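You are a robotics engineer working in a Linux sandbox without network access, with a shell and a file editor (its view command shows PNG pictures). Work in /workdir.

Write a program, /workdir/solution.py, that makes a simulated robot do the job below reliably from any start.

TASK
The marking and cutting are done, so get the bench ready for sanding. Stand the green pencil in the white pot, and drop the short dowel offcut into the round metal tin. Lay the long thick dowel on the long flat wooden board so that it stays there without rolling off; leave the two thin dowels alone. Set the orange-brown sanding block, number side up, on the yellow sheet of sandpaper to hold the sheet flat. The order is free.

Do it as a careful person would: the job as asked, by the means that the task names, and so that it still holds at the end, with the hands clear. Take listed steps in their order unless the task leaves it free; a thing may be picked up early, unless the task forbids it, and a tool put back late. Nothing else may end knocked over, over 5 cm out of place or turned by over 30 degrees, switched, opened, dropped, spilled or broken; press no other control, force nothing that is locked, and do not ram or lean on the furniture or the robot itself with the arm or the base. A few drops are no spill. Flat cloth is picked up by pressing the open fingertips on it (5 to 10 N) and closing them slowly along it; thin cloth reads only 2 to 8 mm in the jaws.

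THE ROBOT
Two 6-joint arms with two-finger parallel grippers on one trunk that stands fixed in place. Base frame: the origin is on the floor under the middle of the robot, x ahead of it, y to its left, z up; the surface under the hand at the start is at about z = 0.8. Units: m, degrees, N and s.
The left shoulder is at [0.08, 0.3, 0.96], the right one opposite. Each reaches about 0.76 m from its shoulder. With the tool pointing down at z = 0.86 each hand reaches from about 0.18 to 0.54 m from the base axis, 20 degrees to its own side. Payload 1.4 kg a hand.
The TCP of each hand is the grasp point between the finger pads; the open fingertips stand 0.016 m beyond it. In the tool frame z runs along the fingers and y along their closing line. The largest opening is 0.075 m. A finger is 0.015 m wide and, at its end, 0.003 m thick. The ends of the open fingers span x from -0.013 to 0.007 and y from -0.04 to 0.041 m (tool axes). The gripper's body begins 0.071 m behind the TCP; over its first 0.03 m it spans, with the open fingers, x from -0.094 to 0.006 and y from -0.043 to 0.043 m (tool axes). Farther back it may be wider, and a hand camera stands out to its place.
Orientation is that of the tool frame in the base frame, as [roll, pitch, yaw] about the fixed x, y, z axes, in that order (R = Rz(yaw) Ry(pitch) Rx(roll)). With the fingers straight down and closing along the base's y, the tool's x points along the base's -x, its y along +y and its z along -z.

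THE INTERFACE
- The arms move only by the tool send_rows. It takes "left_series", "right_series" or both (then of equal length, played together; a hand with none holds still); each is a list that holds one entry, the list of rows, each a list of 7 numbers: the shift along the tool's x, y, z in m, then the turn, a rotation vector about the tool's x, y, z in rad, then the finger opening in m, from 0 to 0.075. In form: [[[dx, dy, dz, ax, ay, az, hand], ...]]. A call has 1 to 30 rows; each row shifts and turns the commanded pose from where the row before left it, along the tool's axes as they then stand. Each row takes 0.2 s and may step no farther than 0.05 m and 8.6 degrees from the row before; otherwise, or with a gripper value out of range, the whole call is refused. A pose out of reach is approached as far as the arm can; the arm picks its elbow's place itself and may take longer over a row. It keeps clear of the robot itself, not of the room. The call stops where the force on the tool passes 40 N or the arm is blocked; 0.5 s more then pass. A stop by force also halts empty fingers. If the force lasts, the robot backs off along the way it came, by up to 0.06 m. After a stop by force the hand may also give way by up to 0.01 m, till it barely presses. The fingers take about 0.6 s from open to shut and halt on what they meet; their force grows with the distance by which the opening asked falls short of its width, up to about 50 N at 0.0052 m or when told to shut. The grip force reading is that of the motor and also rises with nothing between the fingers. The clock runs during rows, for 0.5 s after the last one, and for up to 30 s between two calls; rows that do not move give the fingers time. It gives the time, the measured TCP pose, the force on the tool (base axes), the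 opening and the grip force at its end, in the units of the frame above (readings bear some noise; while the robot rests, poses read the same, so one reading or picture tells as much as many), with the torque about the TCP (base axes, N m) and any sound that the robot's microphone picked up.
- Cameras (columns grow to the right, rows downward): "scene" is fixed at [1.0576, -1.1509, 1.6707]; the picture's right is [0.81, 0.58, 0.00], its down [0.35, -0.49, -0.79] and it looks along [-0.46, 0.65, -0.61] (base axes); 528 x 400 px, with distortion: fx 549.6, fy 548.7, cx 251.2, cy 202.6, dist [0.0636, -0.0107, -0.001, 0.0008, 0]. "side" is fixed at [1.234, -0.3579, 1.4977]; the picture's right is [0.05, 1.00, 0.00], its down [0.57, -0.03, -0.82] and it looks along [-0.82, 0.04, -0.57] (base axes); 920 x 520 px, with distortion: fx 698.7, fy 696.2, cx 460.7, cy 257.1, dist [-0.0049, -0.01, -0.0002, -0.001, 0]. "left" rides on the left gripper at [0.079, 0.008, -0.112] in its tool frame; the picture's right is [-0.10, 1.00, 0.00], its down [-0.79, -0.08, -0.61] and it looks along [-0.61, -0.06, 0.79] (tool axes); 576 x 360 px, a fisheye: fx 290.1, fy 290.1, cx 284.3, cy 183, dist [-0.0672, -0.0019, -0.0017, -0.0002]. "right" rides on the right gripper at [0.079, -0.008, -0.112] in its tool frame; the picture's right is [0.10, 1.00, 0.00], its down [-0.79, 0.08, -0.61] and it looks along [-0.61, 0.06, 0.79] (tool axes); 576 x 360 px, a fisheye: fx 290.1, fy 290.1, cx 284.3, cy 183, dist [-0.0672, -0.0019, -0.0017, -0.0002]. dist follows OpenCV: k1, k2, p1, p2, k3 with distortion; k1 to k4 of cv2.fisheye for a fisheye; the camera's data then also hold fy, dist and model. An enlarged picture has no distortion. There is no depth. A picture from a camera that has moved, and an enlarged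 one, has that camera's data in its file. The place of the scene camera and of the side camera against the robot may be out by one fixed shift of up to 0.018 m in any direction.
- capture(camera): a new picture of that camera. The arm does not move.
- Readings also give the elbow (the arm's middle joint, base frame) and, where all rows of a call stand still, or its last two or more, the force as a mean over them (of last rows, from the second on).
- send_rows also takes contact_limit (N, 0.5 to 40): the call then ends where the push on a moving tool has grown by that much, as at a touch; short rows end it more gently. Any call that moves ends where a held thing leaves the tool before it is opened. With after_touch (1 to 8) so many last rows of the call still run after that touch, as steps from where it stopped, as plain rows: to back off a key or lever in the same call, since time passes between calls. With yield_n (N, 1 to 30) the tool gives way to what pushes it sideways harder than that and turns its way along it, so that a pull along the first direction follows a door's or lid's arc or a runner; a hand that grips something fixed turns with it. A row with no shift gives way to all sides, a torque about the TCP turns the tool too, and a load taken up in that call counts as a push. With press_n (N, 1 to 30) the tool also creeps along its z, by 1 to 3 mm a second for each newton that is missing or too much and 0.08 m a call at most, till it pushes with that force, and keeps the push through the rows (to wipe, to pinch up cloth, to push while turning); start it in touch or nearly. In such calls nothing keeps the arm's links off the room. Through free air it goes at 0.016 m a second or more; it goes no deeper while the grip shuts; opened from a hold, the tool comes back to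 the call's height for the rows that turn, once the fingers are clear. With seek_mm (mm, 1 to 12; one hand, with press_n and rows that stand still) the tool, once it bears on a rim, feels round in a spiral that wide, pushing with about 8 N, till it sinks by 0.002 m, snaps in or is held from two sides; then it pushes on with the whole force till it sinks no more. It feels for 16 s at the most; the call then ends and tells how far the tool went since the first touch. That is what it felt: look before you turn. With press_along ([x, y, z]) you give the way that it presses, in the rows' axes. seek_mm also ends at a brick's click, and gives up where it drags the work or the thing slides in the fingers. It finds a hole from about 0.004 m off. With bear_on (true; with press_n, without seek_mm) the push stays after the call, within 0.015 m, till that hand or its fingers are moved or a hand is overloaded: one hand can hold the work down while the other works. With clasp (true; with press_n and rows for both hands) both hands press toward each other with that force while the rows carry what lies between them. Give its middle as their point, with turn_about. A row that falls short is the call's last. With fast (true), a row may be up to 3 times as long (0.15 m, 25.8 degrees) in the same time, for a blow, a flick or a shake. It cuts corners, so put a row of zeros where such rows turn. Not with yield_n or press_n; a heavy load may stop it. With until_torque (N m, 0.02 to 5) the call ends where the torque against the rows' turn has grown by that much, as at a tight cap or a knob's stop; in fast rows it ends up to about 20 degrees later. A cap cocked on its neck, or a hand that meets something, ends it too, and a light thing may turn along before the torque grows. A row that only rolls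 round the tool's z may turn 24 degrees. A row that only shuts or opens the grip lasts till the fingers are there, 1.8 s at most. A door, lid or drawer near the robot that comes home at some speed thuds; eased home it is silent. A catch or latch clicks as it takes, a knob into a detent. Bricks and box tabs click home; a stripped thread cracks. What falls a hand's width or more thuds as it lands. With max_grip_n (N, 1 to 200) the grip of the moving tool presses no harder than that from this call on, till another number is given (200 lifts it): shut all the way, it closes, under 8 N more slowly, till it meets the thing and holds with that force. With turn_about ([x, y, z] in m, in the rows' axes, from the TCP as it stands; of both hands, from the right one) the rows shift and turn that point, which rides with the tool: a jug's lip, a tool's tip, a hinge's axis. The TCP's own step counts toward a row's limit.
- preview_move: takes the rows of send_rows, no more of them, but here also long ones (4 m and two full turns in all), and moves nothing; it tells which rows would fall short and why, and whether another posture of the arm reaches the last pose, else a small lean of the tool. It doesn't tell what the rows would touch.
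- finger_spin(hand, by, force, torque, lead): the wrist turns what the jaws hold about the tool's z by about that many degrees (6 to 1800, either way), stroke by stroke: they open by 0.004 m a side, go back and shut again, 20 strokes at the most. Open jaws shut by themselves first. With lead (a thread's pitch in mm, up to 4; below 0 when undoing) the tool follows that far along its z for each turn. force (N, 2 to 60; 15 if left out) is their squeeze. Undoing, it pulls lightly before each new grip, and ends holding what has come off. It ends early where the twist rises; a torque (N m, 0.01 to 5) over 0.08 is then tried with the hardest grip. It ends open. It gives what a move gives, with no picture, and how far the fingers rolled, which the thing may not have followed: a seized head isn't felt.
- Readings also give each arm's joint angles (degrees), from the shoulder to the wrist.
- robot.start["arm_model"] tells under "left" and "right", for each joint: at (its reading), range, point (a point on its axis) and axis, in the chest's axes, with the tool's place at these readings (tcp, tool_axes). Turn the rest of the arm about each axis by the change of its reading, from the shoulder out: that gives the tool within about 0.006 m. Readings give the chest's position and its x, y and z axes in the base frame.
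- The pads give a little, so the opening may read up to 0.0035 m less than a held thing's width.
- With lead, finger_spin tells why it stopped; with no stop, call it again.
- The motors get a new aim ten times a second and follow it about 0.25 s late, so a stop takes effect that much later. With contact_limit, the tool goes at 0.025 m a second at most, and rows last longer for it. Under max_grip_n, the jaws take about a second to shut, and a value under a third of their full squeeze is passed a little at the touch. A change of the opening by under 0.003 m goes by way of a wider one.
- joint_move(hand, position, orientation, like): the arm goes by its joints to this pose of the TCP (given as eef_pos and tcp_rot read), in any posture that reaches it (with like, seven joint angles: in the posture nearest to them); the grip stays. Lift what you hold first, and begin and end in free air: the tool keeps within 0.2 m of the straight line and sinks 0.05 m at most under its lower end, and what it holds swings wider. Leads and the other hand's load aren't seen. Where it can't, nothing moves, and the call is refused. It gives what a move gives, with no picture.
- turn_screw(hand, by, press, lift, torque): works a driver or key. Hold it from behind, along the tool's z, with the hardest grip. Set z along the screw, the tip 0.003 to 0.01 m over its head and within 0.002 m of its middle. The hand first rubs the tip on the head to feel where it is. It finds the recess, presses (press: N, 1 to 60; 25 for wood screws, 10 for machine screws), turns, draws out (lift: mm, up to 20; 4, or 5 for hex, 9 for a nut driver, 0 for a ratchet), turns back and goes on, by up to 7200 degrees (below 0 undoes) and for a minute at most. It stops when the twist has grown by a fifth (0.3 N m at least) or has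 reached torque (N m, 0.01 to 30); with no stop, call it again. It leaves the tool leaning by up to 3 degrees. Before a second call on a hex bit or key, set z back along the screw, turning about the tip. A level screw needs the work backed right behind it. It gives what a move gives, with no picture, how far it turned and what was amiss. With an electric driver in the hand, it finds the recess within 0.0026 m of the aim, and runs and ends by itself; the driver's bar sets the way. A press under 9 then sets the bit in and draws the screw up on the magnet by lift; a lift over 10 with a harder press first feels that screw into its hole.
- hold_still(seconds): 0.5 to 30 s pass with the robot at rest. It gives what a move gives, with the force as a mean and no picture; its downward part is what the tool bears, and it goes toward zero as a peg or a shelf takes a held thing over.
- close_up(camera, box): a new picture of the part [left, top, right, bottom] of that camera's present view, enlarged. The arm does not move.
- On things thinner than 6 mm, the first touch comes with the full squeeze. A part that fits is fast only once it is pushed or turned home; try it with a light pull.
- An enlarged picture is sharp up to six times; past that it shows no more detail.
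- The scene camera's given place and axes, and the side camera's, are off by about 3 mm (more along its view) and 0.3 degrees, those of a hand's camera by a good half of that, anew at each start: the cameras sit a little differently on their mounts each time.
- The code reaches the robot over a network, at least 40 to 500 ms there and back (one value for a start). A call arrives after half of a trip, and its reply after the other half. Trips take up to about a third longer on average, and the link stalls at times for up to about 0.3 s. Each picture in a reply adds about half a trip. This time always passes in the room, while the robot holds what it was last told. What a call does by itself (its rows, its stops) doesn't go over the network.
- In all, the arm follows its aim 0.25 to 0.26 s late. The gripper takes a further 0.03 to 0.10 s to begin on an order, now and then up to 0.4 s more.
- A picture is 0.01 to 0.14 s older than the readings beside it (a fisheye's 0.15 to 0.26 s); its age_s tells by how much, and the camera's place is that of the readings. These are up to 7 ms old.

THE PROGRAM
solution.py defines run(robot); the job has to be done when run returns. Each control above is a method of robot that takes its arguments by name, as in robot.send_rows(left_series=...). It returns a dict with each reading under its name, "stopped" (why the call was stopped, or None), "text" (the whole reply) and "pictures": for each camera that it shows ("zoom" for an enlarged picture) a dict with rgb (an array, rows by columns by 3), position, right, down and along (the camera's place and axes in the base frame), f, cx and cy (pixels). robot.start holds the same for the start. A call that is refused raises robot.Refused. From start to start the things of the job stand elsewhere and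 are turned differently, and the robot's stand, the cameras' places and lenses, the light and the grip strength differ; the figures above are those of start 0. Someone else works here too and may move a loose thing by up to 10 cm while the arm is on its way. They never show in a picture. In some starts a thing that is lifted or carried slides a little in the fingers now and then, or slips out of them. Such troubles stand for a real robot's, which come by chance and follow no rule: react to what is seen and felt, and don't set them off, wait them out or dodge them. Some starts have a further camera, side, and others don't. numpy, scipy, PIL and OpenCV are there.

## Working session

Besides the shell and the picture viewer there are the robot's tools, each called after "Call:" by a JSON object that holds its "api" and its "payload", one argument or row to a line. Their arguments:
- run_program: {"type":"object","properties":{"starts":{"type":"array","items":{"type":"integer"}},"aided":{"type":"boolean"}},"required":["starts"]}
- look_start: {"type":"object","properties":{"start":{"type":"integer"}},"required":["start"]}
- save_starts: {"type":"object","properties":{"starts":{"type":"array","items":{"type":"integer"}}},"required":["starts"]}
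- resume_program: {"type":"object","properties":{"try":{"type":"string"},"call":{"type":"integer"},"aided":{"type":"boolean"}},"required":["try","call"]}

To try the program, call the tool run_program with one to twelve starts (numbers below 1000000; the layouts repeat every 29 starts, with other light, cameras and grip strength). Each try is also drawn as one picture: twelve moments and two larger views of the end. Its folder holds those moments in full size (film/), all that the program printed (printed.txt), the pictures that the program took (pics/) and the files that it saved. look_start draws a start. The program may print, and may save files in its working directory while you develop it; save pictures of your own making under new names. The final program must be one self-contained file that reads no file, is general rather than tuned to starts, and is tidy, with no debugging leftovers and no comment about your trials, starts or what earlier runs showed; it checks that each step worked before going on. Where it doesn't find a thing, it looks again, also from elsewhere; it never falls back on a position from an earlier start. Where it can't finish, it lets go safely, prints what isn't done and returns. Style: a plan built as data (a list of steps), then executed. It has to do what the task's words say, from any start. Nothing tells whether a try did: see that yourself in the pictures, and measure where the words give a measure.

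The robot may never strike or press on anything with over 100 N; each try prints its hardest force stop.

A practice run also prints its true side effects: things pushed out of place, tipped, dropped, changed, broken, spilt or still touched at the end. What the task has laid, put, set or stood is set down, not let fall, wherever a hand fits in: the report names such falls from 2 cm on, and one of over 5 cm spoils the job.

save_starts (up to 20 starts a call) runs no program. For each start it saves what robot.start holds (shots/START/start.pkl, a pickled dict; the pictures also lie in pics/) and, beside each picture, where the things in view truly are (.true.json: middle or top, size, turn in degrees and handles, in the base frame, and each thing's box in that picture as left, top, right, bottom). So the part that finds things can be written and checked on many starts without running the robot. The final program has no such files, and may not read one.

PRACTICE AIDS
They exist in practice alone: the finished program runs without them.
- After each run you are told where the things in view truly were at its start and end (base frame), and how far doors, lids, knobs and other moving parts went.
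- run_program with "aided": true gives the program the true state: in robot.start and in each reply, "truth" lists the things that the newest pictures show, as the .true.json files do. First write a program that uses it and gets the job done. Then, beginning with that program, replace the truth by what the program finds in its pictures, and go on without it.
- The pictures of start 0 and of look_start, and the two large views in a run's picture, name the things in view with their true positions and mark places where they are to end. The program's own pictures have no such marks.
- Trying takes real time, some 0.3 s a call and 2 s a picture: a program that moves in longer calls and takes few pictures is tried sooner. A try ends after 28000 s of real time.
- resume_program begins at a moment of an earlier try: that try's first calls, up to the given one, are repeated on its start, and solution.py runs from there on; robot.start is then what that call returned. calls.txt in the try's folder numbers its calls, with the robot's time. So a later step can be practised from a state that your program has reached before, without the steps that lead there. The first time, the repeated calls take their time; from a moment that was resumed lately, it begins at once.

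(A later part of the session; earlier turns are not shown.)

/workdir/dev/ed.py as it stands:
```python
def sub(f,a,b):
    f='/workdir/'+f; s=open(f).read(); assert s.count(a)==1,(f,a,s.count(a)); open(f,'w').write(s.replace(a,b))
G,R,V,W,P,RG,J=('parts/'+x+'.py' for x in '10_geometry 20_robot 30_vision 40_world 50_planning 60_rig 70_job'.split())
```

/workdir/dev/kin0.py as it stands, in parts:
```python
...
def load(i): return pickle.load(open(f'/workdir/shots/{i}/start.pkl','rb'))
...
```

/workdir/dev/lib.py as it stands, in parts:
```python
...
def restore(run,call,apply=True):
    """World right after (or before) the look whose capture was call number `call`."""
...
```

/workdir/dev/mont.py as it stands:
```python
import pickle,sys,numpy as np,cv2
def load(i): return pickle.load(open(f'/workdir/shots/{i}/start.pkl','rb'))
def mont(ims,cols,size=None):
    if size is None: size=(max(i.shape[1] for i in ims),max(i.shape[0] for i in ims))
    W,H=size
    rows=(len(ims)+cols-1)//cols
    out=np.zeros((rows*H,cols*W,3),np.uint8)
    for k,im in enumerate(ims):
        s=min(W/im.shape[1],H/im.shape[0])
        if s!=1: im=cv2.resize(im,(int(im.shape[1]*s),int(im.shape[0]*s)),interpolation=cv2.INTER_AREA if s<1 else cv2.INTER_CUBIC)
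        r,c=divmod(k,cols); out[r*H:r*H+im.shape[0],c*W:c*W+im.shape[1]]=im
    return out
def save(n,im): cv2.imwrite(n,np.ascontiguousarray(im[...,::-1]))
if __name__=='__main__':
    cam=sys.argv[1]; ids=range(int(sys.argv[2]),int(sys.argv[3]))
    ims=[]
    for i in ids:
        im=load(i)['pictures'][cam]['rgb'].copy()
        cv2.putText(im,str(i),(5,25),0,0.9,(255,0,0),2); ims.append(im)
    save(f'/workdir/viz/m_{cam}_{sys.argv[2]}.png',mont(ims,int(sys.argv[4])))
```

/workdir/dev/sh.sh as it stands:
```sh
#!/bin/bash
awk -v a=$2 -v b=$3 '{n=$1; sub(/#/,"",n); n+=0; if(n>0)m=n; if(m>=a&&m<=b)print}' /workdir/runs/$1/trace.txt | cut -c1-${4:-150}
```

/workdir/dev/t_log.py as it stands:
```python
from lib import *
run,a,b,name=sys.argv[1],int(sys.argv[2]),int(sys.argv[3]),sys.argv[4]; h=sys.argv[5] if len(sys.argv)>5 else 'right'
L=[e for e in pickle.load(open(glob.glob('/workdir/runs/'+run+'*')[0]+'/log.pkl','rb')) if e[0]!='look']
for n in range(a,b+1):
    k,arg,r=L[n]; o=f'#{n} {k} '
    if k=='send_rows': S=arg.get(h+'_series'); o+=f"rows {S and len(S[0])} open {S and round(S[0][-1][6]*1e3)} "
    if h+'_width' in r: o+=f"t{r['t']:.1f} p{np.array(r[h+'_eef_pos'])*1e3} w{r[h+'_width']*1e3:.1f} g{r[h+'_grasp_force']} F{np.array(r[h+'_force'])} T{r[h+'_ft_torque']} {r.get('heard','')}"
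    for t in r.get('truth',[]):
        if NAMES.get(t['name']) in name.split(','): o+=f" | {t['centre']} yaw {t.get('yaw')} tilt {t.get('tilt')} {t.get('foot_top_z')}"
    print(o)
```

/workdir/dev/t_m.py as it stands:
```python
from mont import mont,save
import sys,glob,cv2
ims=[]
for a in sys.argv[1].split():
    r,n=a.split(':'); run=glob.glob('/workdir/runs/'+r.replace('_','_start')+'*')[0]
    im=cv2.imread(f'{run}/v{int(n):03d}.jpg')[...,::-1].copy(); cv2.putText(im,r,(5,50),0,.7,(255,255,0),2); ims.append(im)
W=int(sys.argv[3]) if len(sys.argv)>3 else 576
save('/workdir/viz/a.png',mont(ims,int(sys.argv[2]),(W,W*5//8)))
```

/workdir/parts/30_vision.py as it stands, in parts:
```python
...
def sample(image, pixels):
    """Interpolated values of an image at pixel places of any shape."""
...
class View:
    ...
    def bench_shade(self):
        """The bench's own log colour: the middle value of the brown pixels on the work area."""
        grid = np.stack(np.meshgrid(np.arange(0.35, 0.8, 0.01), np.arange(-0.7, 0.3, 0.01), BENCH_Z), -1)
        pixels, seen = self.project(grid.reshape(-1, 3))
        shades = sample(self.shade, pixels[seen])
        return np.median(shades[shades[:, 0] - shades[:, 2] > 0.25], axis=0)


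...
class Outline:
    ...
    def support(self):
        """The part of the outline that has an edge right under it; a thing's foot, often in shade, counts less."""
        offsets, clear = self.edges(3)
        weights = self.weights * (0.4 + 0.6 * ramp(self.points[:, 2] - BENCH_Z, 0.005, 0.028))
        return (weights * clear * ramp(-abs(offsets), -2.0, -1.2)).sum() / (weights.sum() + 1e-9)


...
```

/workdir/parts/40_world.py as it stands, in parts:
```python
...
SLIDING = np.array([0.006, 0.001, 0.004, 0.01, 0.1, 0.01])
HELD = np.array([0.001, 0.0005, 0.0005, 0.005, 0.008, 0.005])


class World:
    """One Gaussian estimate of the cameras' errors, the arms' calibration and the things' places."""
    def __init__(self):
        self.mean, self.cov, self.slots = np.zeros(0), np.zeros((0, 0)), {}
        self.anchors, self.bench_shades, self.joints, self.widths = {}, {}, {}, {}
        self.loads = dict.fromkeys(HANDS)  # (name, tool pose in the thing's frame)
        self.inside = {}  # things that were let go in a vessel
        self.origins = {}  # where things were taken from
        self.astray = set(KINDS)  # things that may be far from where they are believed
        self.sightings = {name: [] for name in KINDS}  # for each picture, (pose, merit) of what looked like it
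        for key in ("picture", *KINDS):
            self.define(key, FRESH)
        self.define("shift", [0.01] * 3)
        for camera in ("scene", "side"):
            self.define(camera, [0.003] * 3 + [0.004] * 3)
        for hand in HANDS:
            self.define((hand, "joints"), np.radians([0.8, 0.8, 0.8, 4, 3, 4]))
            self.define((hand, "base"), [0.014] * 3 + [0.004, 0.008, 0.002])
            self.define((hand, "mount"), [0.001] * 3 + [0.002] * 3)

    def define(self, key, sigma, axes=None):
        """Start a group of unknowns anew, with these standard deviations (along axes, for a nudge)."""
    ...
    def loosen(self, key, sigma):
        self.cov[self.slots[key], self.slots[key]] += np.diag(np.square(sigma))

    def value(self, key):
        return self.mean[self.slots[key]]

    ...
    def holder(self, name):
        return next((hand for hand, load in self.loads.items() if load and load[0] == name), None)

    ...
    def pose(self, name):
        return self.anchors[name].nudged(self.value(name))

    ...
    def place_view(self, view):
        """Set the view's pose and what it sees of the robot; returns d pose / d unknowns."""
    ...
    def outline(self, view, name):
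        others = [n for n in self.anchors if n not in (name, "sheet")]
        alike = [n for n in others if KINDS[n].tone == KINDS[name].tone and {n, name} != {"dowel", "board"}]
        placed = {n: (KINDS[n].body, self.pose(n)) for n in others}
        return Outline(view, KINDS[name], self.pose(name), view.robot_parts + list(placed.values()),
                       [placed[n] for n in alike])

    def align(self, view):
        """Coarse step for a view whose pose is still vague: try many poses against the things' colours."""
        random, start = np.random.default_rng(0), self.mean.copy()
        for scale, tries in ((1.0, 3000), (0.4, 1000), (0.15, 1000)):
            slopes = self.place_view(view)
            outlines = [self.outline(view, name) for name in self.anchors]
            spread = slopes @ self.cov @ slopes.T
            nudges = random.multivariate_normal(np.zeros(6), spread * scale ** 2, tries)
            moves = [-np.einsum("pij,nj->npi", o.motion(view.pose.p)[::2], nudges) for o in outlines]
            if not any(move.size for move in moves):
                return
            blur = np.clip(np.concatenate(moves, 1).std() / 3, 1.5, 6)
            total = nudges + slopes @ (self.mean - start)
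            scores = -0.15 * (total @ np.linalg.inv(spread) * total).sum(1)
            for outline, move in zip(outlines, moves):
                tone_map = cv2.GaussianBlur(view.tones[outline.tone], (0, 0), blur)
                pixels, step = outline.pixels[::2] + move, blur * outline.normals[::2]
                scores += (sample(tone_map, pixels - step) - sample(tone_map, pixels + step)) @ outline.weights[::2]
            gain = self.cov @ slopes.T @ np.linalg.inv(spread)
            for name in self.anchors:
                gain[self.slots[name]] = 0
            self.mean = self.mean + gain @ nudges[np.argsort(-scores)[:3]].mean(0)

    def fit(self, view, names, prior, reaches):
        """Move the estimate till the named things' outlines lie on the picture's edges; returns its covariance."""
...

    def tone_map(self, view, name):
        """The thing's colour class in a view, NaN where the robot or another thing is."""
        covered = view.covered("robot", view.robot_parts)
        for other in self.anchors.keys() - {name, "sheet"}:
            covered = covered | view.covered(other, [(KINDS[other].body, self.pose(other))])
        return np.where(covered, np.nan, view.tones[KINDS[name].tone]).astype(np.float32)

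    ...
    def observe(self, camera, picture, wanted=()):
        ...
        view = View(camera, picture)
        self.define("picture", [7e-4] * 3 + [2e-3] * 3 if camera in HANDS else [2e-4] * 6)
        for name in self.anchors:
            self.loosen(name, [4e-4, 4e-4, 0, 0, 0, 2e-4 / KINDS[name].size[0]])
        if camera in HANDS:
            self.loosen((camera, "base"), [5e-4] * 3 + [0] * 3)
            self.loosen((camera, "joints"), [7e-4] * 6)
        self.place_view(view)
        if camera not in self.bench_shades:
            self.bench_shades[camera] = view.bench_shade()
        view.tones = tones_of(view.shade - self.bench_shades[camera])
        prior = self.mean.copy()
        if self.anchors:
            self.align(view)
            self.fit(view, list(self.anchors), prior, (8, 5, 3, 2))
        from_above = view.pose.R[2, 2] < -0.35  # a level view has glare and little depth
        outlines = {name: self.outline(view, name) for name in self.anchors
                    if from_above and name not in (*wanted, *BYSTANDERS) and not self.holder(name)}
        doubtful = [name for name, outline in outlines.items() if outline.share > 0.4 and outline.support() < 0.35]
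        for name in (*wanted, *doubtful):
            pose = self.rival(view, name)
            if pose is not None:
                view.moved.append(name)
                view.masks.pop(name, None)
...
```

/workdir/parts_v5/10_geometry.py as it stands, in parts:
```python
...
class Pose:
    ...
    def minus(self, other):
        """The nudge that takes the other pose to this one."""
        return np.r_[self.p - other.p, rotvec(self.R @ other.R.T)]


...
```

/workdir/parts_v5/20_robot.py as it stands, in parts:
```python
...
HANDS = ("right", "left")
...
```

```bash
cd /workdir/dev; export OPENBLAS_NUM_THREADS=1; sed -i 's/T{r\[h+._ft_torque.\]} //' t_log.py; python3 t_log.py 022_start229 112 119 block,sheet right | cut -c1-220; python3 t_log.py 022_start231 109 116 block,sheet left| cut -c1-220;  python3 t_log.py 022_start228 103 120 block,sheet left| cut -c1-220; ./sh.sh 022_start228 100 120 200
```

```text
#112 send_rows rows 5 open 0 t199.4 p[ 497.1 -166.5  827.2] w62.9 g54.1 F[ 0.9 -0.7  2.2]  | [0.521, -0.159, 0.836] yaw -170.0 tilt 1 [0.819, 0.853] | [0.52, -0.16, 0.8] yaw None tilt None None
#113 capture  | [0.521, -0.159, 0.836] yaw -170.0 tilt 1 [0.819, 0.853] | [0.52, -0.16, 0.8] yaw None tilt None None
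#114 send_rows rows 7 open 0 t202.3 p[ 496.5 -166.6  812.3] w62.9 g54.4 F[ 0.1 -0.4  1.7]  | [0.52, -0.158, 0.821] yaw -170.0 tilt 1 [0.804, 0.838] | [0.52, -0.16, 0.8] yaw None tilt None None
#115 send_rows rows 2 open 0 t203.4 p[ 494.8 -167.7  811.6] w62.9 g53.9 F[-1.2 -1.  -0.4]  | [0.518, -0.159, 0.82] yaw -170.0 tilt 1 [0.803, 0.837] | [0.52, -0.16, 0.8] yaw None tilt None None
#116 send_rows rows 4 open 0 t204.9 p[ 494.9 -167.8  811.6] w63.4 g8.4 F[-0.7 -0.2  0.2]  | [0.518, -0.159, 0.82] yaw -170.0 tilt 1 [0.803, 0.837] | [0.52, -0.16, 0.8] yaw None tilt None None
#117 send_rows rows 8 open 70 t207.5 p[ 494.9 -167.8  811.6] w70.4 g0.0 F[-0.6 -0.7  0.3]  | [0.533, -0.156, 0.816] yaw -171.0 tilt 0 [0.8, 0.832] | [0.534, -0.157, 0.8] yaw None tilt None None
#118 send_rows rows 5 open 75 t209.4 p[ 495.1 -168.2  811.7] w75.0 g0.1 F[-1.4  0.5  0.6]  | [0.533, -0.156, 0.816] yaw -171.0 tilt 0 [0.8, 0.832] | [0.534, -0.157, 0.8] yaw None tilt None None
#119 send_rows rows 10 open 75 t212.1 p[ 473.5 -170.6  886.1] w75.0 g0.1 F[ 0.4 -0.2 -2.7]  | [0.533, -0.156, 0.816] yaw -171.0 tilt 0 [0.8, 0.832] | [0.534, -0.157, 0.8] yaw None tilt None None
#109 send_rows rows None open None t192.6 p[ 314.4  301.9 1061.4] w75.0 g0.1 F[ 0.7  0.  -0.3]  | [0.57, -0.16, 0.839] yaw 10.0 tilt 1 [0.822, 0.856] | [0.57, -0.16, 0.8] yaw None tilt None None
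#110 capture  | [0.57, -0.16, 0.839] yaw 10.0 tilt 1 [0.821, 0.856] | [0.57, -0.16, 0.8] yaw None tilt None None
#111 send_rows rows None open None t195.2 p[ 314.4  301.9 1061.4] w75.0 g0.0 F[ 0.6  0.4 -0.3]  | [0.571, -0.16, 0.821] yaw 10.0 tilt 1 [0.803, 0.838] | [0.57, -0.16, 0.8] yaw None tilt None None
#112 send_rows rows None open None t196.3 p[ 314.4  301.9 1061.4] w75.0 g0.0 F[0.8 0.7 0.2]  | [0.57, -0.16, 0.82] yaw 10.0 tilt 1 [0.803, 0.837] | [0.57, -0.16, 0.8] yaw None tilt None None
#113 send_rows rows None open None t197.8 p[ 314.4  301.9 1061.4] w75.0 g0.0 F[ 0.3 -0.2  0.3]  | [0.57, -0.16, 0.82] yaw 10.0 tilt 1 [0.803, 0.837] | [0.57, -0.16, 0.8] yaw None tilt None None
#114 send_rows rows None open None t200.0 p[ 314.4  301.9 1061.4] w75.0 g0.0 F[ 0.   0.  -0.2]  | [0.585, -0.156, 0.816] yaw 9.0 tilt 0 [0.8, 0.832] | [0.585, -0.157, 0.8] yaw None tilt None None
#115 send_rows rows None open None t201.8 p[ 314.4  301.9 1061.4] w75.0 g0.2 F[ 0.3 -0.1  0.4]  | [0.585, -0.156, 0.816] yaw 9.0 tilt 0 [0.8, 0.832] | [0.585, -0.157, 0.8] yaw None tilt None None
#116 send_rows rows None open None t204.5 p[ 314.4  301.9 1061.4] w75.0 g0.0 F[-0.1  0.1 -0.5]  | [0.585, -0.156, 0.816] yaw 9.0 tilt 0 [0.8, 0.832] | [0.585, -0.157, 0.8] yaw None tilt None None
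#103 send_rows rows 5 open 0 t181.9 p[582.3  33.6 824.1] w62.9 g57.1 F[-4.7  2.8  0.6]  | [0.585, 0.035, 0.816] yaw -63.0 tilt 0 [0.8, 0.832] | [0.57, -0.11, 0.8] yaw None tilt None None
#104 send_rows rows 2 open 0 t182.9 p[582.7  34.1 824.4] w62.9 g56.5 F[-1.4  0.1  0.2]  | [0.585, 0.035, 0.816] yaw -63.0 tilt 0 [0.8, 0.832] | [0.57, -0.11, 0.8] yaw None tilt None None
#105 send_rows rows 6 open 0 t185.3 p[571.8  49.6 855.7] w62.5 g56.8 F[ 4.8 -1.6 -1.9]  | [0.572, 0.047, 0.822] yaw -64.0 tilt 1 [0.805, 0.84] | [0.57, -0.11, 0.8] yaw None tilt None None
#106 capture  | [0.572, 0.047, 0.822] yaw -64.0 tilt 1 [0.805, 0.84] | [0.57, -0.11, 0.8] yaw None tilt None None
#107 send_rows rows 23 open 0 t191.3 p[ 564.1 -114.   889.5] w62.5 g57.1 F[ 1.2 -1.6  0.1]  | [0.571, -0.108, 0.855] yaw -11.0 tilt 1 [0.837, 0.872] | [0.57, -0.11, 0.8] yaw None tilt None None
#108 capture  | [0.571, -0.108, 0.855] yaw -11.0 tilt 1 [0.837, 0.872] | [0.57, -0.11, 0.8] yaw None tilt None None
#109 capture  | [0.571, -0.108, 0.855] yaw -11.0 tilt 1 [0.837, 0.872] | [0.57, -0.11, 0.8] yaw None tilt None None
#110 capture  | [0.571, -0.108, 0.854] yaw -11.0 tilt 1 [0.837, 0.872] | [0.57, -0.11, 0.8] yaw None tilt None None
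#111 capture  | [0.571, -0.108, 0.854] yaw -11.0 tilt 1 [0.837, 0.872] | [0.57, -0.11, 0.8] yaw None tilt None None
#112 send_rows rows 2 open 0 t195.6 p[ 563.  -113.5  887.2] w62.5 g56.9 F[-2.3  2.8 -1.3]  | [0.57, -0.107, 0.852] yaw -11.0 tilt 1 [0.835, 0.869] | [0.57, -0.11, 0.8] yaw None tilt None None
#113 send_rows rows 5 open 0 t197.2 p[ 563.1 -114.3  865.8] w62.5 g57.1 F[ 5.2 -6.  -0.3]  | [0.57, -0.108, 0.83] yaw -11.0 tilt 1 [0.813, 0.848] | [0.57, -0.11, 0.8] yaw None tilt None None
#114 capture  | [0.57, -0.108, 0.83] yaw -11.0 tilt 1 [0.813, 0.848] | [0.57, -0.11, 0.8] yaw None tilt None None
#115 send_rows rows 5 open 0 t199.5 p[ 562.8 -113.4  852.7] w62.5 g57.5 F[-4.5  3.5 -1. ]  | [0.57, -0.107, 0.818] yaw -10.0 tilt 1 [0.801, 0.836] | [0.57, -0.11, 0.8] yaw None tilt None None
#116 send_rows rows 2 open 0 t200.5 p[ 562.7 -113.4  852.1] w62.5 g56.7 F[ 6.  -5.   0.7]  | [0.57, -0.108, 0.817] yaw -10.0 tilt 1 [0.8, 0.834] | [0.567, -0.11, 0.8] yaw None tilt None None
#117 send_rows rows 4 open 0 t201.9 p[ 563.3 -113.6  851.3] w63.3 g9.4 F[ 5.6 -6.   0.6]  | [0.57, -0.108, 0.816] yaw -11.0 tilt 0 [0.8, 0.833] | [0.556, -0.109, 0.8] yaw None tilt None None
#118 send_rows rows 8 open 70 t205.2 p[ 563.6 -113.1  851.1] w69.9 g0.1 F[-0.4 -0.2 -0.4]  | [0.57, -0.108, 0.816] yaw -10.0 tilt 0 [0.8, 0.832] | [0.549, -0.108, 0.8] yaw None tilt None None
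#119 send_rows rows 5 open 75 t206.9 p[ 563.6 -113.1  851.1] w75.1 g0.1 F[0.4 0.7 0.3]  | [0.57, -0.108, 0.816] yaw -10.0 tilt 0 [0.8, 0.832] | [0.549, -0.108, 0.8] yaw None tilt None None
#120 send_rows rows 10 open 75 t209.5 p[ 534.9 -107.8  920.7] w75.1 g0.1 F[ 6.9 -4.7 -0.6]  | [0.57, -0.108, 0.816] yaw -10.0 tilt 0 [0.8, 0.832] | [0.549, -0.108, 0.8] yaw None tilt None None
#101 settle x2 to [574.   42.1 832.5] err [-0.9 -0.1 -2.8] first [ 2.1 -2.6  4.6] lead [-1.8  1.4 -7.6] F [-3.5  1.1  1.8]
#102 settle x1 to [576.   38.1 819.8] err [-0.9  1.1 -1.4] first [-0.9  1.1 -1.4] lead [ 0.8 -1.8 -3.4] F [-6.1  1.9  1.1]
#103 jaws 0 -> 62.9 grip 57.1 moved [ 0.1 -0.3  0.2]
#106 JUMP left block 25 left
#106 t185 left 0.5s 806---79--- moved ['block'] pencil[-2.6  4.4 -0. ] block[-1.8  4.9  2.7] | block in hand [17.3 -1.  18. ] ax -49 w 62.5 {'dowel'}
#107 travel left to [ 562.1 -107.3  886.1] err [-2.8  0.6 -3. ]
#108 t191 left 0.5s --6-35796-- moved [] pencil[-2.6  4.4 -0. ] block[-4.7 -1.5  2. ] | block in hand [17.5 -1.6 17.4] ax -49 w 62.5 {'pot'}
#109 t191 left 0.5s --6-55795-- moved [] pencil[-2.5  4.5 -0. ] block[-4.7 -1.5  1.9] | block in hand [17.4 -1.5 17.5] ax -49 w 62.5 
#110 t191 scene 0.7s 999-99899-- moved ['block'] pencil[-2.7  4.7 -0. ] | block in hand [14.8 -1.2 21.7] ax -49 w 62.5 
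#111 t191 side 0.8s 999-699999- moved [] pencil[-3.2  4.4 -0. ] | block in hand [15.4 -1.2 22.2] ax -48 w 62.5 
#112 settle x1 to [ 558.2 -106.3  881.5] err [-0.4  0.4 -2.3] first [-0.4  0.4 -2.3] lead [ 2.5 -2.4 10.8] F [-2.3  2.8 -1.3]
#113 settle x1 to [ 558.2 -106.3  859.5] err [-0.4 -0.2 -1.7] first [-0.4 -0.2 -1.7] lead [ 3.  -2.4 11.7] F [ 5.2 -6.  -0.3]
#114 t197 left 0.4s --5-43796-- moved [] pencil[-3.2  4.4 -0. ] | block in hand [16.4 -0.7 21.6] ax -48 w 62.5 {'tin'}
#116 lower x2 err [-0.7  0.6 -1.7]
#117 jaws 0 -> 63.3 grip 9.4 moved [ 0.6 -0.2 -0.8]
#118 jaws 70 -> 69.9 grip 0.1 moved [ 0.3  0.5 -0.2]
#119 jaws 80 -> 75.1 grip 0.1 moved [0. 0. 0.]
```

```bash
cd /workdir/dev; export OPENBLAS_NUM_THREADS=1; ./sh.sh 022_start222 0 16 220; grep -v '^#' ../runs/022_start222/trace.txt | head -14 | cut -c1-150; grep -n -B14 -m1 'no free way' ../runs/022_start222/trace.txt | cut -c1-200
```

```text
#5 t10 scene 5.4s 999-99999-8 moved ['board', 'dowel', 'thin dowel', 'pot', 'tin', 'block', 'sheet', 'pencil', 'offcut'] 
#6 t10 side 4.4s 999-89999-9 moved ['thin dowel', 'pot'] 
#7 travel left to [419.6 139.9 989.3] err [-0.3 -0.3 -0.9]
#8 t23 left 1.1s 999---99--- moved [] 
#9 travel left to [421.7  65.  950. ] err [-0.9  0.5 -0.3]
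#10 t27 left 0.7s 999---99--- moved [] 
#11 travel left to [ 308.3  297.6 1060.8] err [1.5 0.3 1.2]
#12 travel right to [ 380.2 -300.   998.5] err [-1.9  0.8 -2.4]
#13 t34 right 1.1s 974-87446-1 moved [] {'offcut'}
#14 travel right to [ 460.6 -462.3 1003.7] err [-2.   1.3 -1.1]
#15 t38 right 1.4s 692-85979-2 moved ['dowel', 'sheet'] dowel[ 3.4 -7.2 -0. ] sheet[4.6 3.  0.2] {'thin dowel', 'offcut'}
#16 travel right to [ 449.6 -177.3  990.4] err [0.4 1.1 0.4]
While trying to lay the thick dowel on the board: the fingers do not get down round the dowel
While trying to lay the thick dowel on the board: the fingers do not get down round the dowel
While trying to lay the thick dowel on the board: the fingers do not get down round the dowel
While trying to stand the pencil in the pot: there is no free way for the right hand
While clearing the right hand: there is no free way for the right hand
While clearing the right hand: there is no free way for the right hand
While trying to stand the pencil in the pot: there is no free way for the right hand
While clearing the right hand: there is no free way for the right hand
While clearing the right hand: there is no free way for the right hand
While trying to stand the pencil in the pot: there is no free way for the right hand
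While clearing the right hand: there is no free way for the right hand
While clearing the right hand: there is no free way for the right hand
201 check dowel_lies_on_board False in 4 calls
While trying to stand the pencil in the pot: there is no free way for the right hand
172-#178 travel right to [ 631.1 -712.  1068.3] err [1.8 1.2 4. ]
173-#179 t314 right 0.3s --------5-- moved [] pencil[ 0.9 -3.4 -4.3] | pencil in hand [ 50.8  -0.7 -13.5] ax 30 w 5.9 
174-#180 t314 scene 0.7s 999-99999-- moved [] pencil[ 0.2 -3.4 -4.1] | pencil in hand [ 50.2  -0.8 -14.6] ax 30 w 5.9 
175-#181 t314 right 0.2s --------4-- moved [] pencil[ 0.2 -3.4 -4.1] | pencil in hand [ 50.2  -0.8 -14.6] ax 30 w 5.9 
176-#182 t314 scene 0.6s 999-99999-- moved [] pencil[-0.  -3.5 -4. ] | pencil in hand [ 50.1  -0.7 -14.9] ax 30 w 5.9 
177-#183 t314 side 0.7s 999-79999-- moved ['pencil'] | pencil in hand [ 46.4   0.2 -18.5] ax 30 w 5.9 
178-#184 settle x1 to [ 638.1 -712.3 1065.4] err [-0.5 -1.1 -5.9] first [-0.5 -1.1 -5.9] lead [-1.1 -1.1 -4. ] F [-5.3  5.8  0.2]
179-#185 settle x1 to [ 608.6 -712.3  955.2] err [1.6 0.6 5.7] first [1.6 0.6 5.7] lead [ -4.6  -1.1 -11.8] F [0.1 0.  2.3]
180-#186 t324 right 0.2s ----6------ moved [] pencil[-6.1 -2.5 -1.8] | pencil in hand [ 46.4   0.2 -18.5] ax 30 w 5.9 
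181-#188 lower x2 err [ 1.5  1.5 -2.1]
182-#189 jaws 0 -> 6.6 grip 9.4 moved [-0.1 -0.4  0.3]
183-#190 jaws 14 -> 13.6 grip 0.0 moved [ 0.2 -0.3  1.3]
184-#191 jaws 24 -> 23.4 grip 0.1 moved [-0.1 -0.1 -0. ]
185-#193 t335 right 0.1s ----------- moved [] 
186:While trying to stand the pencil in the pot: there is no free way for the right hand
```

```bash
cd /workdir/dev; export OPENBLAS_NUM_THREADS=1; cat t_survey.py; cat t_reg.py; python3 t_m.py "022_222:5 022_222:7 022_222:9 022_222:13 022_222:15 022_222:17" 3 576
```

```text
# replay the survey of logged runs: python t_survey.py GLOB [noside]
from lib import *
skip=sys.argv[2:]
for d in sorted(glob.glob(f'/workdir/runs/{sys.argv[1]}/log.pkl')):
    L=pickle.load(open(d,'rb')); w=World(); n=0; t=time.time(); i=int(d.split('start')[1].split('/')[0]); o=''; ims=[]
    for e in L:
        if e[0]!='look' and 'right_eef_pos' in e[2]: feed(w,e[2])
        if e[0]=='capture':
            n+=1; c=e[1]['camera']
            if n>7: break
            if c in skip: continue
            P={k:w.pose(k) for k in w.anchors}
            v=w.observe(c,e[2]['pictures'][c],[k for k in KINDS if (k in w.astray or KINDS[k].long) and (c not in HANDS or k not in BYSTANDERS)]); ims.append(show(w,v,robot=False,label=f'{i} {n} {c}'))
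            o+=''.join(f' {c[:2]}:{k}:{apart(k,P[k],w.pose(k))*1e3:.0f}' for k in v.moved if k in P and 'thin' not in k and apart(k,P[k],w.pose(k))>.02)
    T=starttruth(i); d0=T['sheet'].p
    th=sorted(tuple(np.round((w.pose(k).p-d0)[:2]*1e3)) for k in w.anchors if 'thin' in k)
    print(i,f'{time.time()-t:.0f}s',' '.join(x for x in errs(w,T).replace('!!! ','!!!|').split('|')) if '!!!' in errs(w,T) or 'MISS' in errs(w,T) else 'ok',o,[(int(a),int(b)) for a,b in th],flush=True)
    save(f'/workdir/viz/s{i}{len(skip)}.png',mont(ims,3,(576,360)))
import glob,sys,re,os
n=0;bad=0
for d in sorted(sum((glob.glob('/workdir/runs/'+p+'*') for p in sys.argv[1:]),[])):
    for l in open(d+'/trace.txt'):
        m=re.match(r'#(\d+) t\d+ (left|right) \S+ (\S{11}) ',l)
        if not m or int(m[1])<20: continue
        s=m[3]; K=['board','dowel','thin','othin','pot','tin','block','sheet','pencil','grey','offcut']
        held=re.search(r'\| (\w+) in hand',l); held=held and held[1]
        v=[int(c) for k,c in zip(K,s) if c!='-' and k!=held and k not in('othin',)]
        n+=1
        if len(v)>=2 and sorted(v)[len(v)//2]<5 : bad+=1; print(os.path.basename(d),l[:150].strip())
print(n,bad)[ WARN:0@0.011] global loadsave.cpp:275 findDecoder imread_('/workdir/runs/022_start222/v007.jpg'): can't open/read file: check file path/integrity
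Traceback (most recent call last):
  File "/workdir/dev/t_m.py", line 6, in <module>
    im=cv2.imread(f'{run}/v{int(n):03d}.jpg')[...,::-1].copy(); cv2.putText(im,r,(5,50),0,.7,(255,255,0),2); ims.append(im)
       ~~~~~~~~~~~~~~~~~~~~~~~~~~~~~~~~~~~~~~^^^^^^^^^^
TypeError: 'NoneType' object is not subscriptable
```

```bash
cd /workdir/dev; export OPENBLAS_NUM_THREADS=1; cat > t_cal.py <<'E'
from lib import *
run=sys.argv[1]
for c in map(int,sys.argv[2:]):
    w,v,pic,e,r=restore(run,c,True); h=e['camera']
    if h in HANDS:
        sd=np.sqrt(np.diag(w.cov))
        print(c,h,'joints',np.degrees(w.value((h,'joints'))),'sd',np.degrees(sd[w.slots[h,'joints']]),'base',w.value((h,'base'))*1e3,'shift',w.value('shift')*1e3,'cam-told',v.pose.minus(v.told)*(1e3,1e3,1e3,57.3,57.3,57.3))
E
python3 t_cal.py 022_start222 8 10 13 15 17 22 25 28 60 100 150 179; python3 t_cal.py 019_start222 8 10 13 15 17 22 25;  python3 t_m.py "022_222:8 022_222:10 022_222:13 019_222:13 022_222:15 019_222:15" 3 576
```

```text
8 left joints [-0.2  0.   0.   0.7  1.6  0.9] sd [0.7 0.7 0.8 1.1 0.5 0.8] base [-4.4 -5.9  0.   0.3 -0.4 -0.1] shift [ -4.   -6.2 -10.9] cam-told [-5.  -3.1  1.6  1.8 -0.  -0.9]
10 left joints [-0.2  0.1  0.   0.7  1.6  0.9] sd [0.6 0.7 0.8 1.  0.4 0.7] base [-4.  -6.7  0.7  0.9 -1.6 -0.1] shift [ -4.3  -6.2 -10.9] cam-told [-4.  -4.9  2.9  2.1 -0.3 -0.8]
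13 right joints [ 0.  -0.1 -0.2  2.1 -0.2 -2.1] sd [0.8 0.7 0.8 1.1 0.4 0.8] base [11.4 -2.8 21.1  0.  -0.8  0. ] shift [ -5.6  -5.9 -10.9] cam-told [ 6.6 -7.3 26.4 -0.5  1.8  2.1]
15 right joints [-0.3  1.2 -0.1 -1.1 -0.3 -2.4] sd [0.5 0.6 0.8 0.9 0.3 0.5] base [-2.7 -2.5 29.4 -0.9 15.3 -0. ] shift [ -4.3  -6.4 -12. ] cam-told [  2.4 -12.   16.5  -0.9   1.2   1.9]
17 right joints [-0.1  1.4 -0.1 -2.2 -0.7 -2.4] sd [0.4 0.6 0.8 0.8 0.3 0.3] base [-7.7  1.6 32.1  4.1 18.9 -0.1] shift [ -3.4  -6.5 -12. ] cam-told [ 7.6  0.8 17.7 -0.4 -0.3  2.1]
22 right joints [-0.2  1.3 -0.6 -2.  -0.  -2.4] sd [0.3 0.5 0.7 0.8 0.2 0.3] base [-8.6 -0.  31.3  1.7 18.  -0.1] shift [ -3.2  -6.8 -12.3] cam-told [ 6.1 -0.8 19.9 -0.  -0.8  2.2]
25 right joints [-0.1  1.3 -0.6 -2.  -0.  -2.4] sd [0.3 0.5 0.6 0.7 0.2 0.3] base [-8.7 -0.3 31.3  1.9 18.1 -0.1] shift [ -3.1  -7.  -12.4] cam-told [ 4.4 -0.9 18.6 -0.1 -0.6  2.3]
28 right joints [-0.1  1.3 -0.5 -2.1 -0.  -2.5] sd [0.3 0.5 0.6 0.6 0.2 0.3] base [-9.2 -0.7 30.6  1.7 17.5 -0.1] shift [ -3.1  -7.3 -12.8] cam-told [ 2.5 -1.6 17.1 -0.2 -0.5  2.3]
60 right joints [-0.2  1.2 -0.4 -2.5  0.2 -2.5] sd [0.3 0.5 0.6 0.5 0.2 0.3] base [-10.7  -0.3  30.8   0.7  14.8  -0.1] shift [ -3.2  -7.9 -13.9] cam-told [ 4.1 -0.8 18.9  0.  -1.3  2.4]
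150 right joints [-0.   0.7  0.1 -3.6  0.2 -2.4] sd [0.2 0.4 0.4 0.4 0.2 0.2] base [-20.3  -5.7  13.7   2.8   8.1  -0.1] shift [ -3.2  -9.2 -13.4] cam-told [-10.9  -8.1   9.   -0.9  -2.4   1.5]
179 right joints [ 0.   0.3  0.1 -3.6  0.3 -2.5] sd [0.2 0.3 0.4 0.3 0.2 0.2] base [-20.4  -4.7  11.8   1.5   8.4  -0.1] shift [ -3.   -9.2 -13.7] cam-told [-18.8 -13.6  10.2  -4.4  -1.5  -0.7]
8 left joints [-0.2  0.   0.   0.7  1.6  1. ] sd [0.7 0.7 0.8 1.1 0.5 0.8] base [-3.9 -6.3  0.5  0.3 -0.4 -0.1] shift [ -3.9  -6.1 -11.1] cam-told [-4.5 -3.3  2.1  1.9 -0.  -0.9]
10 left joints [-0.3  0.2  0.1  0.7  1.6  0.8] sd [0.6 0.7 0.8 1.  0.4 0.7] base [-3.8 -6.6  0.9  1.  -1.7 -0.1] shift [ -4.2  -6.1 -11.2] cam-told [-3.9 -5.   2.9  2.1 -0.3 -0.8]
13 right joints [-0.  -0.4 -0.2 -2.3  0.2 -2.1] sd [0.8 0.7 0.8 1.2 0.4 0.8] base [-14.8  -5.1   5.6   0.1  -2.5  -0. ] shift [ -2.4  -5.6 -12. ] cam-told [-9.8 -9.4  4.3 -0.1 -3.   2. ]
15 right joints [ 0.1 -0.2 -0.4 -3.1  0.1 -2.1] sd [0.5 0.6 0.8 0.9 0.3 0.4] base [-20.3  -4.3   1.6   1.9  -2.3   0. ] shift [ -1.6  -5.6 -12.5] cam-told [-14.3 -10.9  -0.6  -1.7  -3.4   2.3]
17 right joints [ 0.1 -0.4 -0.4 -3.   0.  -2.1] sd [0.3 0.5 0.7 0.8 0.2 0.3] base [-19.8  -4.   -1.2   1.2  -5.8  -0. ] shift [ -1.5  -5.6 -12.5] cam-told [-10.2  -4.4  -0.1   1.   -4.    2.1]
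22 right joints [ 0.1 -0.6 -0.3 -2.8  0.2 -2.2] sd [0.3 0.5 0.7 0.8 0.2 0.3] base [-19.5  -3.5  -3.    1.6  -7.1  -0. ] shift [ -1.7  -6.  -12.7] cam-told [-8.6 -2.6  5.1  0.  -4.3  2.3]
25 right joints [ 0.1 -0.6 -0.1 -3.   0.2 -2.2] sd [0.3 0.5 0.6 0.7 0.2 0.3] base [-19.7  -3.3  -2.6   1.7  -7.5  -0. ] shift [ -1.7  -6.2 -12.8] cam-told [-8.1 -2.5  5.2  0.  -4.3  2.3]
```

View /workdir/viz/a.png

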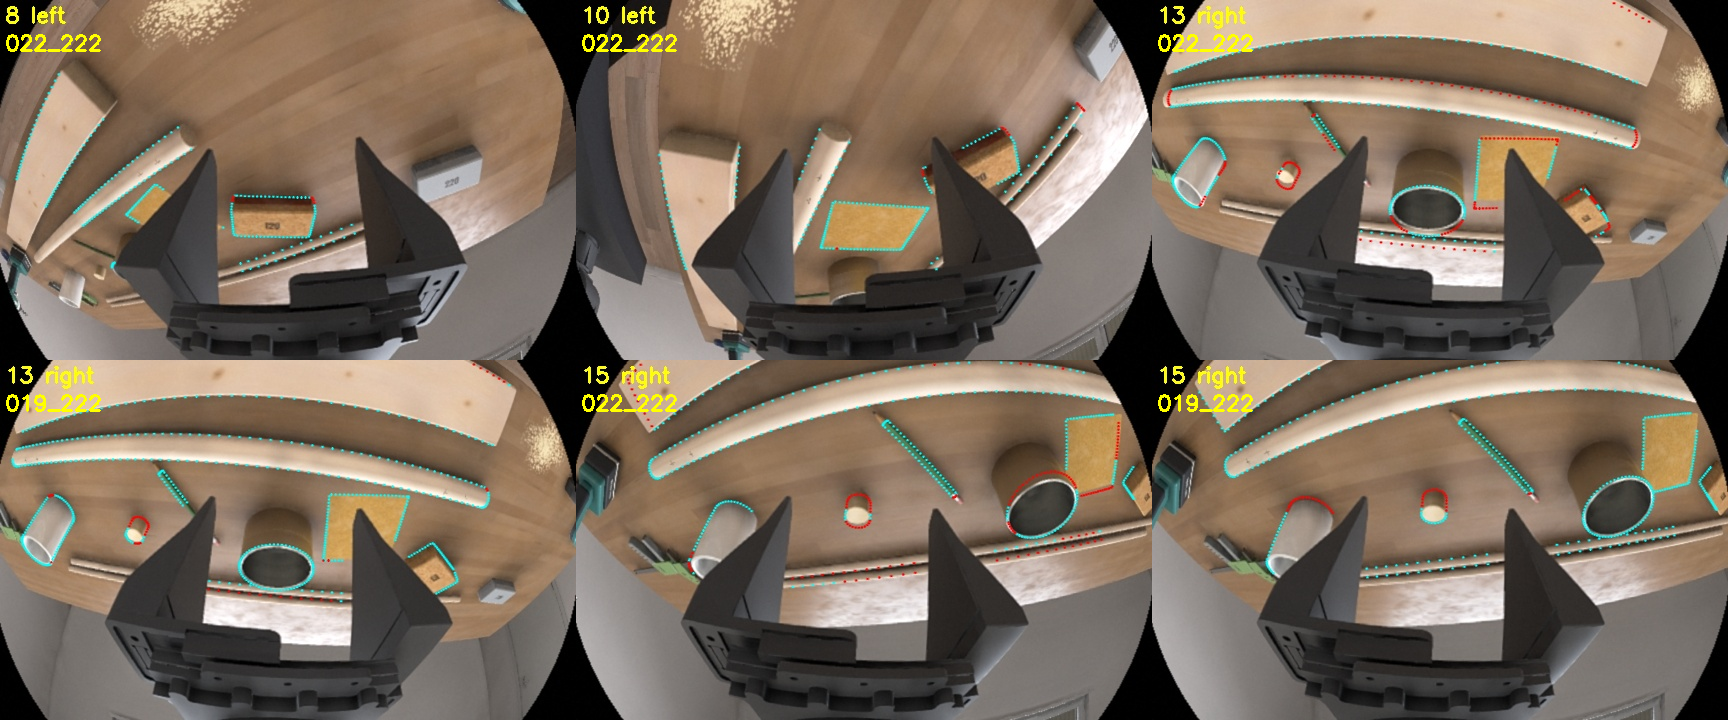

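```bash
cd /workdir/dev; export OPENBLAS_NUM_THREADS=1; python3 - <<'E'
from ed import *
sub(W,'''    def align(self, view):
        """Coarse step for a view whose pose is still vague: try many poses against the things' colours."""
        random, start = np.random.default_rng(0), self.mean.copy()
''','''    def align(self, view, seed):
        """Coarse step for a view whose pose is still vague: try many poses against the things' colours."""
        random, start = np.random.default_rng(seed), self.mean.copy()
''')
sub(W,'''    def tone_map(self, view, name):''','''    def agreement(self, view):
        """How well the outlines of the things on the bench lie on edges; a view with few of them scores less."""
        outlines = [self.outline(view, name) for name in self.anchors if not self.holder(name)]
        weights = np.sqrt([outline.weights.sum() for outline in outlines])
        return weights @ [outline.support() for outline in outlines] / (weights.sum() + 2)

    def register(self, view, prior, tries):
        """Find the view's pose from that many coarse starts. Returns the agreement of the best, which is kept."""
        results = []
        for seed in range(tries):
            self.mean = prior.copy()
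            self.align(view, seed)
            self.fit(view, list(self.anchors), prior, (8, 5, 3, 2))
            results.append((self.agreement(view), self.mean))
        agreement, self.mean = max(results, key=lambda result: result[0])
        self.place_view(view)
        return agreement

    def recalibrate(self, view, prior, agreement):
        """Register a hand's view as if its arm were little known; that is kept only if it fits far better."""
        saved = self.mean.copy(), self.cov.copy()
        self.loosen((view.camera, "joints"), JOINT_ERRORS / 2)
        self.loosen((view.camera, "base"), BASE_ERRORS)
        if self.register(view, prior, 3) < max(0.7, agreement + 0.15):
            self.mean, self.cov = saved
            self.place_view(view)

    def tone_map(self, view, name):''')
sub(W,'''            self.define((hand, "joints"), np.radians([0.8, 0.8, 0.8, 4, 3, 4]))
            self.define((hand, "base"), [0.014] * 3 + [0.004, 0.008, 0.002])
''','''            self.define((hand, "joints"), JOINT_ERRORS)
            self.define((hand, "base"), BASE_ERRORS)
''')
sub(W,'''HELD = np.array([0.001, 0.0005, 0.0005, 0.005, 0.008, 0.005])
''','''HELD = np.array([0.001, 0.0005, 0.0005, 0.005, 0.008, 0.005])
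JOINT_ERRORS = np.radians([0.8, 0.8, 0.8, 4, 3, 4])
BASE_ERRORS = np.array([0.014, 0.014, 0.014, 0.004, 0.008, 0.002])
''')
sub(W,'''        if camera not in self.bench_shades:
            self.bench_shades[camera] = view.bench_shade()''','''        first = camera not in self.bench_shades
        if first:
            self.bench_shades[camera] = view.bench_shade()''')
sub(W,'''            self.align(view)
            self.fit(view, list(self.anchors), prior, (8, 5, 3, 2))
        from_above''','''            agreement = self.register(view, prior, 6 if first else 1)
            if camera in HANDS and agreement < 0.65:
                self.recalibrate(view, prior, agreement)
        from_above''')
E
cat > t_ms.py <<'E'
from lib import *
import os,re
_ag=World.agreement; A=[]
def ag(s,v): a=_ag(s,v); A.append((a,v.pose.minus(v.told))); return a
World.agreement=ag
for d in sorted(sum((glob.glob('/workdir/runs/'+p+'*') for p in sys.argv[1:]),[])):
    run=os.path.basename(d)
    if not os.path.exists(d+'/log.pkl'): continue
    LL=pickle.load(open(d+'/log.pkl','rb')); _l=pickle.load; pickle.load=lambda f:LL; done=set(); o=run[:4]+run[9:]
    for e in LL:
        if e[0]=='look' and e[1]['camera'] in HANDS and e[1]['camera'] not in done:
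            done.add(e[1]['camera']); A.clear(); restore(run,e[1]['call'],True); b=max(A,key=lambda x:x[0])
            o+=f" | {e[1]['camera'][0]} "+' '.join(f'{a*100:.0f}'+(f'({np.linalg.norm((m-b[1])[:3])*1e3:.0f})' if np.linalg.norm((m-b[1])[:3])>.005 else '') for a,m in A)
    print(o,flush=True); pickle.load=_l
E
(python3 t_ms.py 022 016 > /tmp/h1.txt & python3 t_ms.py 019 018 > /tmp/h2.txt; wait); cat /tmp/h1.txt /tmp/h2.txt
```

```text
016_203 | l 85 85 85 85 85 85 | r 87 87 87 87 87 87
016_204 | l 81 81 81 81 81 81 | r 85 85 85 85 85 85
016_205 | l 80 80 80 80 80 80 | r 80 80 80 80 80 80
016_206 | l 90 90 90 90 90 90 | r 93 93 93 93 93 93
016_207 | l 93 93 93 93 93 93 | r 90 90 90 90 90 90
016_208 | l 91 91 91 91 91 91 | r 89 89 89 89 89 89
016_209 | l 82 82 82 82 82 82 | r 83 83 83 83 83 83
016_210 | l 90 90 90 90 90 90 | r 91 91 91 91 91 91
016_211 | l 91 91 91 91 91 91 | r 93 93 93 93 93 93
016_212 | l 92 92 92 92 92 92 | r 94 94 94 94 94 94
016_213 | l 91 91 91 91 91 91 | r 89 89 89 89 89 89
016_214 | l 91 91 91 91 91 91 | r 88 88 88 88 88 88
022_215 | l 93 93 93 93 93 93 | r 88 88 88 88 88 88
022_220 | l 86 86 86 86 86 86 | r 86 86 86 86 86 86
022_221 | l 92 92 92 92 92 92 | r 91 91 91 91 91 91
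022_222 | l 91 91 91 91 91 91 | r 63(34) 63(34) 90 63(34) 63(34) 63(34)
022_227 | l 91 92 92 92 92 93 | r 91 91 91 91 91 91
022_228 | l 91 91 90 91 91 90 | r 93 93 93 93 93 93
022_229 | l 92 92 93 92 92 92 | r 92 92 92 92 92 92
022_230 | l 90 90 90 90 90 90 | r 93 93 93 93 93 93
022_231 | l 89 89 89 89 89 89 | r 93 93 93 93 93 93
022_232 | l 93 93 93 93 92 93 | r 91 91 91 91 91 91
022_233 | l 91 91 91 91 91 91 | r 90 90 90 90 90 90
022_234 | l 93 93 93 93 93 93 | r 89 89 89 89 89 89
018_205 | l 81 81 81 81 81 81 | r 81 81 81 81 81 81
018_206 | l 89 89 89 86 89 89 | r 93 93 93 93 93 93
018_208 | l 91 91 91 91 91 91 | r 89 89 89 89 89 89
018_209 | l 81 81 81 81 81 81 | r 82 82 82 82 82 82
018_212 | l 92 92 92 92 92 92 | r 94 94 94 94 94 94
018_214 | l 92 92 92 92 92 92 | r 89 89 89 89 89 89
019_215 | l 93 93 93 93 93 93 | r 88 87 87 87 88 87
019_216 | l 91 91 91 91 91 91 | r 85 85 85 85 85 85
019_217 | l 92 92 92 92 92 92 | r 91 91 91 91 91 91
019_218 | l 93 93 93 93 93 93 | r 90 90 90 90 90 90
019_219 | l 92 92 92 92 92 92 | r 91 91 91 91 91 91
019_220 | l 86 86 86 86 86 86 | r 87 86 86 87 86 87
019_221 | l 92 92 92 92 92 92 | r 91 91 91 91 91 91
019_222 | l 91 91 91 91 91 91 | r 63(34) 63(34) 91 63(34) 91 63(34)
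019_223 | l 86 86 86 45(17) 47(17) 86 | r 85 85 85 85 85 85
019_224 | l 93 93 93 93 93 93 | r 90 90 90 90 90 90
019_225 | l 93 93 93 93 93 93 | r 88 88 88 88 88 88
019_226 | l 92 92 92 92 92 92 | r 87 87 87 87 87 87
```

```bash
cd /workdir/dev; export OPENBLAS_NUM_THREADS=1; python3 - <<'E'
from ed import *
sub(W,'''                scores += (sample(tone_map, pixels - step) - sample(tone_map, pixels + step)) @ outline.weights[::2]
''','''                weights = outline.weights[::2] / (0.5 + outline.weights.sum() / 40)
                scores += (sample(tone_map, pixels - step) - sample(tone_map, pixels + step)) @ weights
''')
E
(python3 t_ms.py 022 016 > /tmp/h1.txt & python3 t_ms.py 019 018 > /tmp/h2.txt; wait); cat /tmp/h1.txt /tmp/h2.txt | grep -E '\(|222|223'
```

```text
022_222 | l 91 91 91 91 91 91 | r 90 63(34) 90 90 90 90
019_222 | l 91 91 91 91 91 91 | r 90 63(34) 91 91 91 62(34)
019_223 | l 86 86 86 45(17) 44(21) 86 | r 85 85 85 85 85 85
```

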